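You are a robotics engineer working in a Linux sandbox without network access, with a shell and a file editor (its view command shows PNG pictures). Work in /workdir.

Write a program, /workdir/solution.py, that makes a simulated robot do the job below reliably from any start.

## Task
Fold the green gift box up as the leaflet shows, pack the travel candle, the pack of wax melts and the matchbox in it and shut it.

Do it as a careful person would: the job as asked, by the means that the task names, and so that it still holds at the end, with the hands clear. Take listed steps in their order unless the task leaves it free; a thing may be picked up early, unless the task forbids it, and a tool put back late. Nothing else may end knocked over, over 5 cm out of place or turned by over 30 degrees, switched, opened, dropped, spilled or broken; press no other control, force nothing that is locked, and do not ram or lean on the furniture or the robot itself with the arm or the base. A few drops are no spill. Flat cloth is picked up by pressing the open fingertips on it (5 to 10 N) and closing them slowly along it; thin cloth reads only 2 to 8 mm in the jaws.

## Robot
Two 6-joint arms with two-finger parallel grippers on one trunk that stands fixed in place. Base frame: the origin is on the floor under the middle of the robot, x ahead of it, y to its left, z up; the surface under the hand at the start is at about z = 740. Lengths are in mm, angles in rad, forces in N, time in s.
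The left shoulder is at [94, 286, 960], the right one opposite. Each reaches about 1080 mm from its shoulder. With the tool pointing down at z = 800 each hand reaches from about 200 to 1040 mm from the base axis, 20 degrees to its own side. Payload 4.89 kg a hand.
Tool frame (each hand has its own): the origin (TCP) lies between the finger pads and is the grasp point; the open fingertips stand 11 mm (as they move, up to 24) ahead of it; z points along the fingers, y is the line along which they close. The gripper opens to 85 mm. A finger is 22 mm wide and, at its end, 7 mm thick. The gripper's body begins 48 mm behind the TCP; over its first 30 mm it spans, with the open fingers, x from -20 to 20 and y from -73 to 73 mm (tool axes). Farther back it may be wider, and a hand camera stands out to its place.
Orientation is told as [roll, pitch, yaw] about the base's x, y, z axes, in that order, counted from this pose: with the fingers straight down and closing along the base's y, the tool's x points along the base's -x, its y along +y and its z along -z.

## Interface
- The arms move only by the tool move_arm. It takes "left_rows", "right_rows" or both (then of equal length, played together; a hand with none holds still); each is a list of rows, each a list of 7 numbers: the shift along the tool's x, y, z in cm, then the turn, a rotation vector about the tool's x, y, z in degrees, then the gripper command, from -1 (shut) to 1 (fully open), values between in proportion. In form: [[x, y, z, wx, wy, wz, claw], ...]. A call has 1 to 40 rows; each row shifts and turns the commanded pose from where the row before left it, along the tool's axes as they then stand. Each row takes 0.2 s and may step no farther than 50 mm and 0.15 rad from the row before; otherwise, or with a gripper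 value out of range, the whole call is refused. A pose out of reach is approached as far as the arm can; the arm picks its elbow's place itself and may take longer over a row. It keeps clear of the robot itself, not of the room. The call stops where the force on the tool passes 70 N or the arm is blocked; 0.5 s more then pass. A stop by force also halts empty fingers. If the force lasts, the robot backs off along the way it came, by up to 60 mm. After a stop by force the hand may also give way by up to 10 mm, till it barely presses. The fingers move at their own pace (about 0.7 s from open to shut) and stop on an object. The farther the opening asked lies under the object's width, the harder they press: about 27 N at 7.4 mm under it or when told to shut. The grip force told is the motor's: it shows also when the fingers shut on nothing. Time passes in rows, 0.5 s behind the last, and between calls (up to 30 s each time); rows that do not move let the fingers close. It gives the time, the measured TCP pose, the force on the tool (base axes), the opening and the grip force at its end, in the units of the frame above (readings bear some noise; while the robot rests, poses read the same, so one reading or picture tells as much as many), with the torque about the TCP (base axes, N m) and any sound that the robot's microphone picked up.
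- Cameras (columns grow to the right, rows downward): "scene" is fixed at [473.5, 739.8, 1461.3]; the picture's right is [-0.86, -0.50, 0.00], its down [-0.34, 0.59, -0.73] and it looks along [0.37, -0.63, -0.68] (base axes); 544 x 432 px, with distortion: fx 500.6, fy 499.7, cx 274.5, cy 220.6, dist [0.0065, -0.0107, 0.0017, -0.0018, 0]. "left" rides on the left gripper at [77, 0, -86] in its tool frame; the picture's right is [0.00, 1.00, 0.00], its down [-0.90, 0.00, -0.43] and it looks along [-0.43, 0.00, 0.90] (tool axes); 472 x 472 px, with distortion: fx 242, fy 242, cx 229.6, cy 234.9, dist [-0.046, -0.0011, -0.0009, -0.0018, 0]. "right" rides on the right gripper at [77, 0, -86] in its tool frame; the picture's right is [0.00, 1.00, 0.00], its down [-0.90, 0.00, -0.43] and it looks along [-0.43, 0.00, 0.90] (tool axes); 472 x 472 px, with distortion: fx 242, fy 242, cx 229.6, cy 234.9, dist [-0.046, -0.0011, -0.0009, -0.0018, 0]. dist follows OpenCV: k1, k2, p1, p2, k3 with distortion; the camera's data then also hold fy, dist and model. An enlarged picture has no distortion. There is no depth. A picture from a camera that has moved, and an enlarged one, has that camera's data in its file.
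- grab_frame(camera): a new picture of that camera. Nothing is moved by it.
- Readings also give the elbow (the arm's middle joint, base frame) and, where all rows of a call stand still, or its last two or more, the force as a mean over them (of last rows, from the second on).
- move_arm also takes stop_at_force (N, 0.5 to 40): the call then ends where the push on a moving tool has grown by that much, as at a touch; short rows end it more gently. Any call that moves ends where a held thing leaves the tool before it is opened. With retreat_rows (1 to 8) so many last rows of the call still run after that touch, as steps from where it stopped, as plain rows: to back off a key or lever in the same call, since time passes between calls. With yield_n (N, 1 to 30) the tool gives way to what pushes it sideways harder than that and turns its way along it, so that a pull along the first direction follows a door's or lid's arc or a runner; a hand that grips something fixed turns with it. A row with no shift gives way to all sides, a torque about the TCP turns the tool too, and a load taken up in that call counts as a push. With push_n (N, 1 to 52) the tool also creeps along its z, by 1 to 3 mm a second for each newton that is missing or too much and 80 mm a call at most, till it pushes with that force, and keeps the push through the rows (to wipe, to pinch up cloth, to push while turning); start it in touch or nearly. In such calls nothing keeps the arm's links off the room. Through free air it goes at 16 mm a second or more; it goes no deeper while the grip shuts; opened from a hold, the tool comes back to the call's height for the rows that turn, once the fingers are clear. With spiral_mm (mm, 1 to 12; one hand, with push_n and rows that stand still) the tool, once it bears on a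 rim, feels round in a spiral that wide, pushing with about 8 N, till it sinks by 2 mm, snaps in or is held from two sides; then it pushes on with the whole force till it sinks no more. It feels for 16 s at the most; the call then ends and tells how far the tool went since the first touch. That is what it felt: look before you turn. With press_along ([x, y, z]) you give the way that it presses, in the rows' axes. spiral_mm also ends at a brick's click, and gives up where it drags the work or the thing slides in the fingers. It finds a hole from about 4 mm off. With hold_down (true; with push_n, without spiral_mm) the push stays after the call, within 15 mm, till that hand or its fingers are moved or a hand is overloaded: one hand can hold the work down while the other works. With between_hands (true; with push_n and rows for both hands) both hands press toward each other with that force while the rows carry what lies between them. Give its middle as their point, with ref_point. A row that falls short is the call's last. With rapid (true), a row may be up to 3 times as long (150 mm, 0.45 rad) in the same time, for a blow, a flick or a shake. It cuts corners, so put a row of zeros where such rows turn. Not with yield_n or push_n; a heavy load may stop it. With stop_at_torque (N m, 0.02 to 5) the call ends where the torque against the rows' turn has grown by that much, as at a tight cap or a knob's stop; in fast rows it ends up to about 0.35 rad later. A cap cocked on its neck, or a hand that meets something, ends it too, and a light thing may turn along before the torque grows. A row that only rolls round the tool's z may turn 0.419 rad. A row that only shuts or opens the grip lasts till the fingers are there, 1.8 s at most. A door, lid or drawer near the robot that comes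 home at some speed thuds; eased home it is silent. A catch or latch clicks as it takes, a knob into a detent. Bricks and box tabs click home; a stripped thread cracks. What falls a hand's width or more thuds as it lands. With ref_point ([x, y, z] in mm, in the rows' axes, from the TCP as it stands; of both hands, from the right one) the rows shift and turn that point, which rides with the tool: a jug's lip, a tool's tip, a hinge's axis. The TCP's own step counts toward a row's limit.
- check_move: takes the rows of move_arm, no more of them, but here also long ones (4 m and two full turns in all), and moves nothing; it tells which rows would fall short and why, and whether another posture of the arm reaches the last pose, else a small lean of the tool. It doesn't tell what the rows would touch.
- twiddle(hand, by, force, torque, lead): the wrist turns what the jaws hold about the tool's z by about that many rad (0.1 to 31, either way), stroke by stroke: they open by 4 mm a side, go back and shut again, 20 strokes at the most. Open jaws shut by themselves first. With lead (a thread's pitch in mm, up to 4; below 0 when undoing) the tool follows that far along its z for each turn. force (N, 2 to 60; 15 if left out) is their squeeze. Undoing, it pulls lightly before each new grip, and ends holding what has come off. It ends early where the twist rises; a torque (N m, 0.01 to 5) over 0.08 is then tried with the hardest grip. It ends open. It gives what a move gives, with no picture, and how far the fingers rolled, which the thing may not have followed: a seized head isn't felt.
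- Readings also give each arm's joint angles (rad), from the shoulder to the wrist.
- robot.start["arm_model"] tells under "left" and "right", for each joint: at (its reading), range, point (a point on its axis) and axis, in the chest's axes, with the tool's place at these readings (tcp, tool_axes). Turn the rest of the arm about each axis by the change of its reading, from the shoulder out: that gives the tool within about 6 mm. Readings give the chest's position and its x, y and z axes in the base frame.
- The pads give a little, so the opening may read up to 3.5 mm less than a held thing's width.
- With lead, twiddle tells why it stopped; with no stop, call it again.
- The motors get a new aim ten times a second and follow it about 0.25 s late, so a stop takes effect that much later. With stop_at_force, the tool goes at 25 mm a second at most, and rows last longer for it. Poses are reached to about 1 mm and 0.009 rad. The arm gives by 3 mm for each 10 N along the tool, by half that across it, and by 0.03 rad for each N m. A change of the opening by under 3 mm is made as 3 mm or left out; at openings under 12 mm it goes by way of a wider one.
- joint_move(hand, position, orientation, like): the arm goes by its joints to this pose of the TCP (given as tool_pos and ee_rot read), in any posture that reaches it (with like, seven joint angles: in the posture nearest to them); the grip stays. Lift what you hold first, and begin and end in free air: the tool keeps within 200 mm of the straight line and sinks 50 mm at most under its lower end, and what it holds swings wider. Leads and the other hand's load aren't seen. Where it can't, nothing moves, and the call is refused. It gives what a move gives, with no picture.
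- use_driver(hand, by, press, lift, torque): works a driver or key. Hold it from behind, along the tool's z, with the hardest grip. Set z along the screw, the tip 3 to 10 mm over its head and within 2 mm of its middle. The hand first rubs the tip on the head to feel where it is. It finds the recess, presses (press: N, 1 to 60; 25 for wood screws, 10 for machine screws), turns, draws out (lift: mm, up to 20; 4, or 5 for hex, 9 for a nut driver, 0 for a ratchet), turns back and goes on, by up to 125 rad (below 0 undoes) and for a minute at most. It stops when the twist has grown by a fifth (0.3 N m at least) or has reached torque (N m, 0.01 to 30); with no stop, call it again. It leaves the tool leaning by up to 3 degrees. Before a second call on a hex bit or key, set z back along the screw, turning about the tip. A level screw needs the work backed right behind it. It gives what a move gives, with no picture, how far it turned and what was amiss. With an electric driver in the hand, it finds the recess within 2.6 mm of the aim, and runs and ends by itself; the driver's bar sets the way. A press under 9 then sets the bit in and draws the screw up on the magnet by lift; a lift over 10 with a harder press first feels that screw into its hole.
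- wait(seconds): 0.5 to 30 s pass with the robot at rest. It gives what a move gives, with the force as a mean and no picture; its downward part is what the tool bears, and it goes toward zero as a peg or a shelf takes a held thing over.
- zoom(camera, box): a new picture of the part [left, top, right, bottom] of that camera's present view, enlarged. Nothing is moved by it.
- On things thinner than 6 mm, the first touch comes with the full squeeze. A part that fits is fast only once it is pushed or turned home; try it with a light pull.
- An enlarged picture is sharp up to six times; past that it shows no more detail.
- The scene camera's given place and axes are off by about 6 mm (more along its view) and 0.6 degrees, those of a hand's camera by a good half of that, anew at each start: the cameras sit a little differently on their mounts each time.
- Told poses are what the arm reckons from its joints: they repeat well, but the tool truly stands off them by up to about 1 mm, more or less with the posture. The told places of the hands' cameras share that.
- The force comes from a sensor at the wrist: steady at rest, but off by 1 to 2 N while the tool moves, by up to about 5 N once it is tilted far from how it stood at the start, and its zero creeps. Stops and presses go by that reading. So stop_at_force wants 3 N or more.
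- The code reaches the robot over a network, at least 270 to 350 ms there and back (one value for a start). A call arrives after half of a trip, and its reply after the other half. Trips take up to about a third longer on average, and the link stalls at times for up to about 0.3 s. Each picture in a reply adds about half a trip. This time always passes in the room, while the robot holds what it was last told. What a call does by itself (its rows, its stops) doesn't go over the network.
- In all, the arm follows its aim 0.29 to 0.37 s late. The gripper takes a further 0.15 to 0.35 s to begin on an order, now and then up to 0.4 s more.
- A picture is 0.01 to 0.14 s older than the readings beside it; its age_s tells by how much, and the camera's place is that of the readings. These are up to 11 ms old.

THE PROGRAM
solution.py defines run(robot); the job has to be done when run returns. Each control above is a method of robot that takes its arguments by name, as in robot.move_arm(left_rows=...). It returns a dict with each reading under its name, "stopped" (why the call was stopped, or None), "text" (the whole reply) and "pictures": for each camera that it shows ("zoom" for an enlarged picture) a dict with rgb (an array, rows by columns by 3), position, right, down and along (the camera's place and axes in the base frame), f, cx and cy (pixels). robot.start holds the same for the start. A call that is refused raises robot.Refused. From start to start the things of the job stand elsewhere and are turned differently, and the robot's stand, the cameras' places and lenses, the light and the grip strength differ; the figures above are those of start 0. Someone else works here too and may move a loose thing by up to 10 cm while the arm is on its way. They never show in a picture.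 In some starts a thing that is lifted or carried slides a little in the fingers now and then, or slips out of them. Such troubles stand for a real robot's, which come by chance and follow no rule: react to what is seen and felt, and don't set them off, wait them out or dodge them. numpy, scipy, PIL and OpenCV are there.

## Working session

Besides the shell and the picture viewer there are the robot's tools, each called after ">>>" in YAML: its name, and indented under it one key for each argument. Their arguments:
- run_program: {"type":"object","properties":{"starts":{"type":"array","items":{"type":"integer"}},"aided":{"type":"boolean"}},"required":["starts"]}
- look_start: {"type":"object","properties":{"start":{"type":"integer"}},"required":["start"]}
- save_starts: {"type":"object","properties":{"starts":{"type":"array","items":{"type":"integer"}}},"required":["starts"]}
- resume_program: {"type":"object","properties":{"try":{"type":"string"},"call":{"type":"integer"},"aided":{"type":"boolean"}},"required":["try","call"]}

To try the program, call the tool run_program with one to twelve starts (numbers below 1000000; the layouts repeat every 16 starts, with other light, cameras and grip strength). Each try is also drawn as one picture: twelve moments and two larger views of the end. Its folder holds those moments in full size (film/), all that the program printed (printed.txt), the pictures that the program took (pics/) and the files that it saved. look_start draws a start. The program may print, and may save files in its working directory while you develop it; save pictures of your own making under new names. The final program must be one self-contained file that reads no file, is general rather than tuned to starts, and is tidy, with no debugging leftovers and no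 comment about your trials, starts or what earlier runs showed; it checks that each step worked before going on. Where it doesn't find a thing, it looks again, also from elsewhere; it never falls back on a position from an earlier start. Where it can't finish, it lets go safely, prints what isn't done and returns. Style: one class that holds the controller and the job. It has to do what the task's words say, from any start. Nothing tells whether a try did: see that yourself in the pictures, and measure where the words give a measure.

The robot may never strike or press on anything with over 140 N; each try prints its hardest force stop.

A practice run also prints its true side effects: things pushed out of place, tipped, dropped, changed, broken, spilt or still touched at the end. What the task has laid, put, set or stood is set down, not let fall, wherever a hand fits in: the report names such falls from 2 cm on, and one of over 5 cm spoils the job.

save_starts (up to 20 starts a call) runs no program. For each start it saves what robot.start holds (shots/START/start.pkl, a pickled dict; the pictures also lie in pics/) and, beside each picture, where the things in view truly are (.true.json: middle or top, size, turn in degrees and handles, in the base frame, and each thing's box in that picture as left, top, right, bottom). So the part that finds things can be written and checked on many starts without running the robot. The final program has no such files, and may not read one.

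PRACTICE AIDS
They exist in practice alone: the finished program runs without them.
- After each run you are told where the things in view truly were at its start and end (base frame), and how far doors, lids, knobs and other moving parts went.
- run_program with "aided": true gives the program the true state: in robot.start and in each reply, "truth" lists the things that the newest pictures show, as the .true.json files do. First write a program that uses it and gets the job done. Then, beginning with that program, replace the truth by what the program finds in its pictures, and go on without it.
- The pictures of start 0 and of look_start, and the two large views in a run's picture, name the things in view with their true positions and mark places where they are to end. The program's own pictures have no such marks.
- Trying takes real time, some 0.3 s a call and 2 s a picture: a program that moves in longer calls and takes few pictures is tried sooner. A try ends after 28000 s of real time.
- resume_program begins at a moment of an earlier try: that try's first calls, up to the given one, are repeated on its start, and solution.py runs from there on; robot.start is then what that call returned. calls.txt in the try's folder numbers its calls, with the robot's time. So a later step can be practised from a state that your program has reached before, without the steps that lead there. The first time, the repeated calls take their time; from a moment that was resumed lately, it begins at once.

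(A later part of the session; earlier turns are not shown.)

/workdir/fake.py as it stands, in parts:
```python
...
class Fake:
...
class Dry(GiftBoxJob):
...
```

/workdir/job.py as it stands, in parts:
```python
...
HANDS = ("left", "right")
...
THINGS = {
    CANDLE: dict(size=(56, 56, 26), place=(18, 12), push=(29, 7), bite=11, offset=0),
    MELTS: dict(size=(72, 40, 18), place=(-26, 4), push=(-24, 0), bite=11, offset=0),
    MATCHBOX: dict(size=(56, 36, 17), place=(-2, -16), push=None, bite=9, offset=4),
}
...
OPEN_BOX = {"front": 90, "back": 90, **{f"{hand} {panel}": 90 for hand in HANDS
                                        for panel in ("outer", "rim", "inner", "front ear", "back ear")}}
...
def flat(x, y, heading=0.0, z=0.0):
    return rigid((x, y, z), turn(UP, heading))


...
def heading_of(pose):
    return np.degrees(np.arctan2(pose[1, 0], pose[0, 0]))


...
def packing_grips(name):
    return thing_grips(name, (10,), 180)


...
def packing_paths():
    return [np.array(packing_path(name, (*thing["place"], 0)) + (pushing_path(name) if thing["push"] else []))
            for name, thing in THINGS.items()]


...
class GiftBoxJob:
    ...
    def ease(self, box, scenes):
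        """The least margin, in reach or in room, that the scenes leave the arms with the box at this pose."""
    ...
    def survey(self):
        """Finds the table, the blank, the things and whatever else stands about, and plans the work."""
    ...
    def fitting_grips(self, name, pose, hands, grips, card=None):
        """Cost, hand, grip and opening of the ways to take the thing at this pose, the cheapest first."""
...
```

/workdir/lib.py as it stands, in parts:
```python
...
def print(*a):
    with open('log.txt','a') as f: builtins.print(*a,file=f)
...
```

```bash
cd /workdir; cat fake.py; cat endsheet.py; ls tries 2>/dev/null | tail -20
```

```text
"""kinematic dry run without vision:  python3 fake.py starts..."""
import sys, os, pickle, json, time, traceback
from job import *
np.set_printoptions(precision=1, suppress=True, linewidth=200)
def where(skip=('call', 'send', 'go', '<module>', 'move_arm', 'follow','where')):
    fr = sys._getframe(1); names = []
    while fr: names.append(f'{fr.f_code.co_name}:{fr.f_lineno}'); fr = fr.f_back
    return [n for n in names if n.split(':')[0] not in skip][:4]
class Fake:
    class Refused(Exception): pass
    def __init__(s, n):
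        s.start = pickle.load(open(f'/workdir/shots/{n}/start.pkl', 'rb')); s.T = {}
        for c in ('scene', 'left', 'right'):
            for t in json.load(open(f'/workdir/shots/{n}/pics/000_{c}.true.json'))['things']: s.T[t['name']] = t
        k = GiftBoxJob(s); s.cmd = {h: k.pose(h) for h in HANDS}; s.q = {h: k.joints(h) for h in HANDS}; s.op = dict(k.jaw); s.n = s.t = s.pics = 0
    def reply(s, text=''):
        s.n += 1; s.t += .9
        r = dict(s.start, stopped=None, text=text)
        for h in HANDS:
            r[h+'_tool_pos'] = s.cmd[h][:3, 3].tolist(); r[h+'_ee_rot'] = Rotation.from_matrix(s.cmd[h][:3, :3]@TOOL_DOWN).as_euler('xyz').tolist()
            r[h+'_joint angles'] = np.insert(s.q[h], 2, 0).tolist(); r[h+'_opening'] = s.op[h]; r[h+'_grasp_force'] = 20
        return r
    def move_arm(s, **kw):
        rows = {h: kw[h+'_rows'] for h in HANDS if h+'_rows' in kw}; bad = {}; j = s.job
        for i in range(len(next(iter(rows.values())))):
            s.t += .2
            for h, R in rows.items():
                r = np.array(R[i]); assert np.linalg.norm(r[:3]) <= 5.0 and np.linalg.norm(r[3:6]) <= 8.59, r
                s.cmd[h] = s.cmd[h]@rigid(r[:3]*10, Rotation.from_rotvec(np.radians(r[3:6])).as_matrix()); s.op[h] = (r[6]+1)*42.5
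                q = solve_arm(h, s.cmd[h])[0]
                if np.isnan(q).any(): bad.setdefault(h+' unreachable', (i, s.cmd[h][:3, 3].round(), s.q[h].round(2))); continue
                if np.abs(q-s.q[h]).max() > .6: bad.setdefault(h+' jump', (i, s.q[h].round(1), q.round(1)))
                s.q[h] = q
            B = {h: place_arm(h, s.q[h], s.op[h])[1] for h in HANDS}
            for h in rows:
                c = j.room(B[h][:, :30])[0]
                if c < min(-2, bad.get(h+' room', (9,))[0]): bad[h+' room'] = (round(c), i)
                for name, p in j.things.items():
                    if name not in j.packed and name != j.load[h] and name != getattr(j, 'taking', None):
                        c = room_between(B[h], np.r_[p[:3, 3], 28])[0]
                        if c < min(0, bad.get(h+name, (9,))[0]): bad[h+name] = (round(c), i)
            d = min(room_between(B['left'][:, :34], B['right'][:, :30])[0], room_between(B['left'][:, :30], B['right'][:, :34])[0])
            if d < min(0, bad.get('arms', (99,))[0]): bad['arms'] = (round(d), i)
        if bad: print('  ', s.n+1, where(), bad)
        r = s.reply('heard: click, click' if 'push_n' in kw else '')
        if 'push_n' in kw:
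            for h in rows: s.cmd[h][2, 3] -= 5
        return r
    def wait(s, seconds): s.t += seconds; return s.reply()
    def grab_frame(s, camera): s.pics += 1; return dict(s.reply(), pictures=s.start['pictures'])
    def zoom(s, camera, box): s.pics += 1; return dict(s.reply(), pictures={'zoom': s.start['pictures'][camera]})
class Dry(GiftBoxJob):
    def __init__(s, r):
        super().__init__(r); r.job = s; s.v0 = [GiftBoxJob.view(s, c, p) for c, p in r.start['pictures'].items()]; s.done = set()
    def view(s, c, p=None): return s.v0[0]
    def once(s, k): return k not in s.done and not s.done.add(k)
    def find_table(s, v): return GiftBoxJob.find_table(s, s.v0) if s.once('t') else True
    def find_blank(s, v): t = s.robot.T['green gift box']; return flat(*t['centre'][:2], t['yaw'], TABLE_Z)
    def find_edge(s, v): return True
    def find_clutter(s, v):
        m = s.ends[1]-600; s.clutter = cKDTree([(m+x, y) for x in range(-220, 221, 10) for y in range(450, 640, 10)]+[(m-520, 560), (m+520, 560)])
    def spot_things(s, names, views, near=None):
        for n in names:
            t = s.robot.T[n]; s.things.setdefault(n, flat(*t['centre'][:2], t['yaw'], TABLE_Z+THINGS[n]['size'][2]/2))
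            if near is s.box and near is not None: s.things[n] = s.box@flat(*np.add(THINGS[n]['place'], THINGS[n]['push'] or 0), -90, 12)
        return True
    def search_box(s, v, c): return s.box, s.angles
    def fit_box(s, v, box, angles, c, cams):
        if len(v) < 2: print('   no view', where())
        return box, dict(angles), 1
    def holds(s, *a): return True
    def take(s, name, hand, *a):
        s.taking = name; r = super().take(name, hand, *a); print(f'   take {name.split()[-1]} {hand} lean {np.degrees(np.arccos(-a[0][2,2])):.0f} w{a[1]}', r, end='' if r else '\n'); return r
    def steps(s):
        def wrapped(what, f):
            def g():
                t = time.time(); f(); V and print(f'  {what}: call {s.robot.n} t={s.robot.t:.0f} cpu {time.time()-t:.0f}')
            return what, g
        return [wrapped(*x) for x in super().steps()]
V = '-v' in sys.argv
if __name__ == '__main__':
    for n in [int(a) for a in sys.argv[1:] if a != '-v']:
        f = Fake(n); j = Dry(f); t = time.time(); print('==', n)
        try:
            for what, step in j.steps(): step()
            j.stand_clear()
        except Exception as e: print('   FAIL', repr(e), [f'{x.name}:{x.lineno}' for x in traceback.extract_tb(e.__traceback__)][-5:])
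        print('   end', j.holder, j.closer, f.n, 'calls', f.pics, 'pics', round(f.t), 's; cpu', round(time.time()-t))
import sys,glob,os
from PIL import Image, ImageDraw
run=sys.argv[1]
dirs=sorted(glob.glob(f'runs/{run}_start*'))
S=250
im=Image.new('RGB',(S*6,S*((len(dirs)+1)//2)))
for i,d in enumerate(dirs):
    z=sorted(glob.glob(d+'/pics/*_zoom.png'),key=lambda p:int(os.path.basename(p).split('_')[0]))
    for k,idx in enumerate((-8,-6,-2)):
        p=Image.open(z[idx]).convert('RGB').resize((S,S))
        p=p.point(lambda v:int(255*(v/255)**0.7))
        ImageDraw.Draw(p).text((3,3),d.split('start')[1]+' '+os.path.basename(z[idx])[:3],fill=(255,255,0))
        im.paste(p,(S*(3*(i%2)+k),S*(i//2)))
im.save('/tmp/a.png')
```

```bash
cd /workdir; python3 endsheet.py 072; cat runs/072_start630/printed.txt; cat parts/e_plan.py
```

```text
Stopped, as the pack of wax melts does not get into the box. Not done: pack the things; fold the lid's wings; fold the tuck flap; shut the lid.

    # ------------------------------------------------------------------ planning

    def ease(self, box, scenes):
        """The least margin, in reach or in room, that the scenes leave the arms with the box at this pose."""
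        margin, postures = 28.0, []
        for scene in scenes:
            postures.append({hand: solve_arm(hand, box @ poses) for hand, poses in scene.items()})
            for joints in postures[-1].values():
                if np.isnan(joints).any() or np.ptp(joints[:, 5]) > 4:
                    return -np.inf
                spare_reach = (UPPER_ARM + FOREARM) * (1 - np.cos(joints[:, 2].min() / 2))
                spare_turn = np.minimum(joints - JOINT_LOW, JOINT_HIGH - joints).min()
                margin = min(margin, 3 * (spare_reach - 9), 600 * (spare_turn - 0.015))
        for scene in postures:
            arms = [place_arm(hand, joints, 0)[1][:, :FIRST_GRIPPER_BALL] for hand, joints in scene.items()]
            margin = min(margin, *(self.room(arm).min() for arm in arms))
            if len(arms) == 2:
                margin = min(margin, *(room_between(a[:, :FIRST_HAND_BALL], b).min() for a, b in (arms, arms[::-1])))
        return margin

    def best_place(self, variants, last, ys, headings, support):
        """The cost, the box pose (x, y, heading on the table) and the variant of a stage that suit the arms best.
        `variants` gives cost and scenes for each key; the card's points `support` must lie on the table."""
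        variants = {key: (cost, [{hand: poses_of(path) for hand, path in scene.items()} for scene in scenes])
                    for key, (cost, scenes) in variants.items()}
        choices = []
        for place in itertools.product(np.arange(self.ends[0] + 240, self.ends[1] - 240, 15), ys, headings):
            x, y, heading = place
            if carry(flat(*place), [(*point, 0) for point in support])[:, 1].min() > 5:
                cost = abs(x - last[0]) / 80 + abs(y - ys[0]) / 30 + abs(heading) / 25 + (place != last)
                choices += [(cost + variants[key][0], place, key) for key in variants]
        best = np.inf, last, None
        for cost, place, key in sorted(choices):
            if cost >= best[0]:
                break
            margin = self.ease(self.table @ flat(*place), variants[key][1])
            if margin > -8:
                cost += (28 - margin) / 3 + TIGHT * (margin < 3)
                best = min(best, (cost, place, key), key=lambda choice: choice[0])
        return best

    def working_place(self, variants, last, corner=(65, -10)):
        return self.best_place(variants, last, (105, 90, 120, 78, 68), range(-80, 81, 5), both_halves([corner]))

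    def finishing_places(self, last):
        """Where the box is packed and where it is shut: one place for both if there is one."""
        corner = HALF_X, -40
        both = self.working_place({closer: (0, packing_stage(closer) + closing_stage(closer)) for closer in HANDS}, last, corner)
        if both[0] < TIGHT:
            return both, (0, *both[1:])
        packing = [self.working_place({closer: (0, packing_stage(closer))}, last, corner) for closer in HANDS]
        closing = [self.working_place({closer: (0, closing_stage(closer))}, first[1], corner) for closer, first in zip(HANDS, packing)]
        return min((both, (0, *both[1:])), *zip(packing, closing), key=lambda pair: pair[0][0] + pair[1][0])

    def plan(self):
        """Chooses where the blank is gripped at the table's edge, where it is tipped, where each stage of the folding
        is done, and which hand holds it first and which shuts it."""
        options = []
        for holder in HANDS:
            ears = self.working_place({0: (0, ear_stage(holder))}, (within(self.table, self.box)[0, 3],))
            first = self.working_place({swing: (swing / 20, first_wall_stage(holder, swing)) for swing in (0, 30, 65)}, ears[1])
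            second = self.working_place({0: (0, second_wall_stage(OTHER[holder]))}, first[1])
            tip = self.best_place({0: (0, tipping_stage(holder))}, ears[1], (0, -20, 30, -38), np.arange(-75, 76, 7.5),
                                  both_halves([(30, HALF_Y), (62, 255)]))
            edge = self.best_place({0: (0, edge_stage(holder))}, ears[1], (HALF_Y - OVERHANG,), (0,), [(0, 0)])
            stages = edge, tip, ears, first, second, *self.finishing_places(second[1])
            options.append((sum(stage[0] for stage in stages), holder, stages))
        cost, self.holder, stages = min(options)
        if np.isinf(cost):
            raise RuntimeError("the table has no place where both hands can fold the box")
        self.places = {name: self.table @ flat(*stage[1]) for name, stage in zip(STAGES, stages)}
        self.swing, self.closer = stages[3][2], stages[-1][2]
```

View /tmp/a.png

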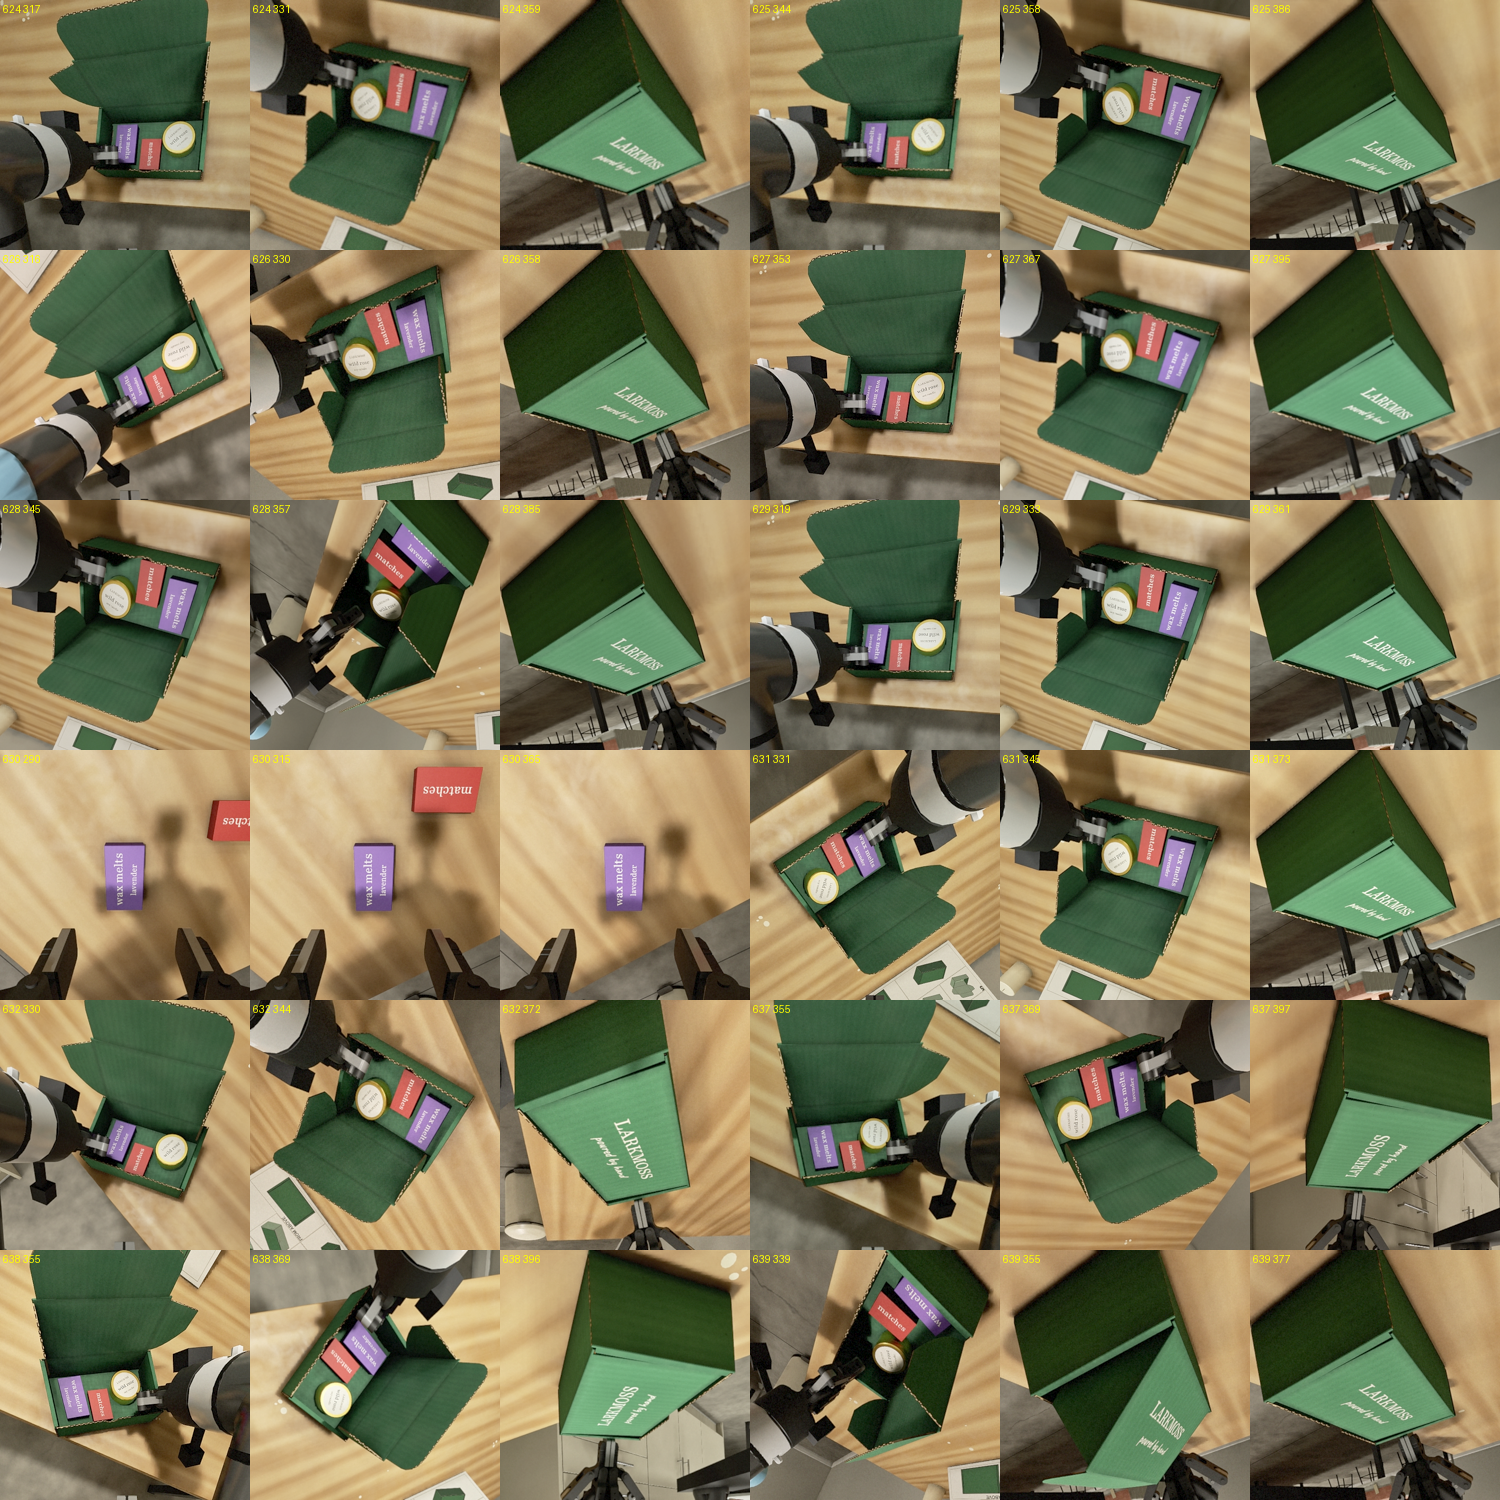

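```bash
cd /workdir; cat > /tmp/t630.py <<'E'
import sys; sys.path.insert(0,'/workdir')
from fake import *
f=Fake(6); j=Dry(f); j.survey()
print('closer',j.closer,'holder',j.holder)
for k,v in j.places.items(): print(k, v[:2,3].round(), round(heading_of(v)))
def e(box): return {h: round(j.ease(box,[{h:p} for p in packing_paths()]),1) for h in HANDS}
print('planned', e(j.places['packing']))
for x in (727,737,747,757,767):
  for y in (96,106,116,126):
    print(x,y,e(flat(x,y,-91,740)))
j.box=flat(747,116,-91,740); j.angles=dict(OPEN_BOX)
M=[n for n in THINGS if 'melts' in n][0]
for p in (flat(1007,-22,54,749),flat(760,-241,55,749)):
    print([ (round(w[0],1),w[1]) for w in j.fitting_grips(M,p,HANDS,packing_grips(M))])
E
python3 /tmp/t630.py; sed -n 1,400p runs/072_start630/calls.txt | sed -n 205,262p | cut -c1-200
```

```text
   3 ['travel:795', 'look:884', 'roam:1170', 'survey:1253'] {'right room': (-124, 0)}
closer left holder left
edge [651. 165.] -91
tipping [625. 166.] -98
ears [731. 224.] -91
first wall [730. 149.] -66
second wall [730. 149.] -91
packing [730. 149.] -91
closing [730. 149.] -91
planned {'left': 28.0, 'right': -inf}
727 96 {'left': 28.0, 'right': 28.0}
727 106 {'left': 28.0, 'right': 28.0}
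727 116 {'left': 28.0, 'right': 28.0}
727 126 {'left': 28.0, 'right': np.float64(25.0)}
737 96 {'left': 28.0, 'right': 28.0}
737 106 {'left': 28.0, 'right': 28.0}
737 116 {'left': 28.0, 'right': np.float64(25.0)}
737 126 {'left': 28.0, 'right': np.float64(3.6)}
747 96 {'left': 28.0, 'right': 28.0}
747 106 {'left': 28.0, 'right': np.float64(24.3)}
747 116 {'left': 28.0, 'right': np.float64(3.3)}
747 126 {'left': 28.0, 'right': np.float64(-18.0)}
757 96 {'left': 28.0, 'right': np.float64(23.0)}
757 106 {'left': 28.0, 'right': np.float64(2.3)}
757 116 {'left': 28.0, 'right': np.float64(-18.6)}
757 126 {'left': 28.0, 'right': -inf}
767 96 {'left': 28.0, 'right': np.float64(0.6)}
767 106 {'left': 28.0, 'right': np.float64(-20.0)}
767 116 {'left': 28.0, 'right': -inf}
767 126 {'left': 28.0, 'right': -inf}
[]
[(np.float64(0.8), 'right'), (np.float64(1.0), 'right')]
205 610.4 s move_arm
206 610.7 s zoom
207 612.9 s move_arm
208 615.0 s move_arm
209 617.4 s move_arm
210 619.0 s move_arm
211 625.4 s move_arm
212 627.0 s move_arm
213 631.2 s move_arm
214 633.6 s move_arm
215 635.6 s move_arm
216 636.8 s move_arm
217 639.8 s move_arm
218 640.9 s move_arm
219 642.5 s move_arm
220 645.9 s move_arm
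221 646.3 s zoom
222 646.9 s zoom
223 653.5 s move_arm
224 653.8 s zoom
225 655.8 s move_arm
226 658.0 s move_arm
227 660.0 s move_arm
228 661.5 s move_arm
229 664.3 s move_arm
230 666.9 s move_arm
231 669.5 s move_arm
232 670.7 s move_arm
233 672.8 s move_arm
234 674.2 s move_arm
235 676.3 s move_arm
236 676.6 s zoom
237 678.8 s move_arm
238 681.0 s move_arm
239 682.9 s move_arm
240 684.5 s move_arm
241 687.7 s move_arm
242 690.3 s move_arm
243 692.9 s move_arm
244 694.9 s move_arm
245 696.4 s move_arm
246 698.3 s move_arm
247 698.6 s zoom
248 700.7 s move_arm
249 702.9 s move_arm
250 704.8 s move_arm
251 706.4 s move_arm
252 709.3 s move_arm
253 711.9 s move_arm
254 714.6 s move_arm
255 715.8 s move_arm
256 718.0 s move_arm
257 719.4 s move_arm
258 721.0 s move_arm
259 721.4 s zoom
260 723.6 s move_arm
261 725.8 s move_arm
262 727.8 s move_arm
```

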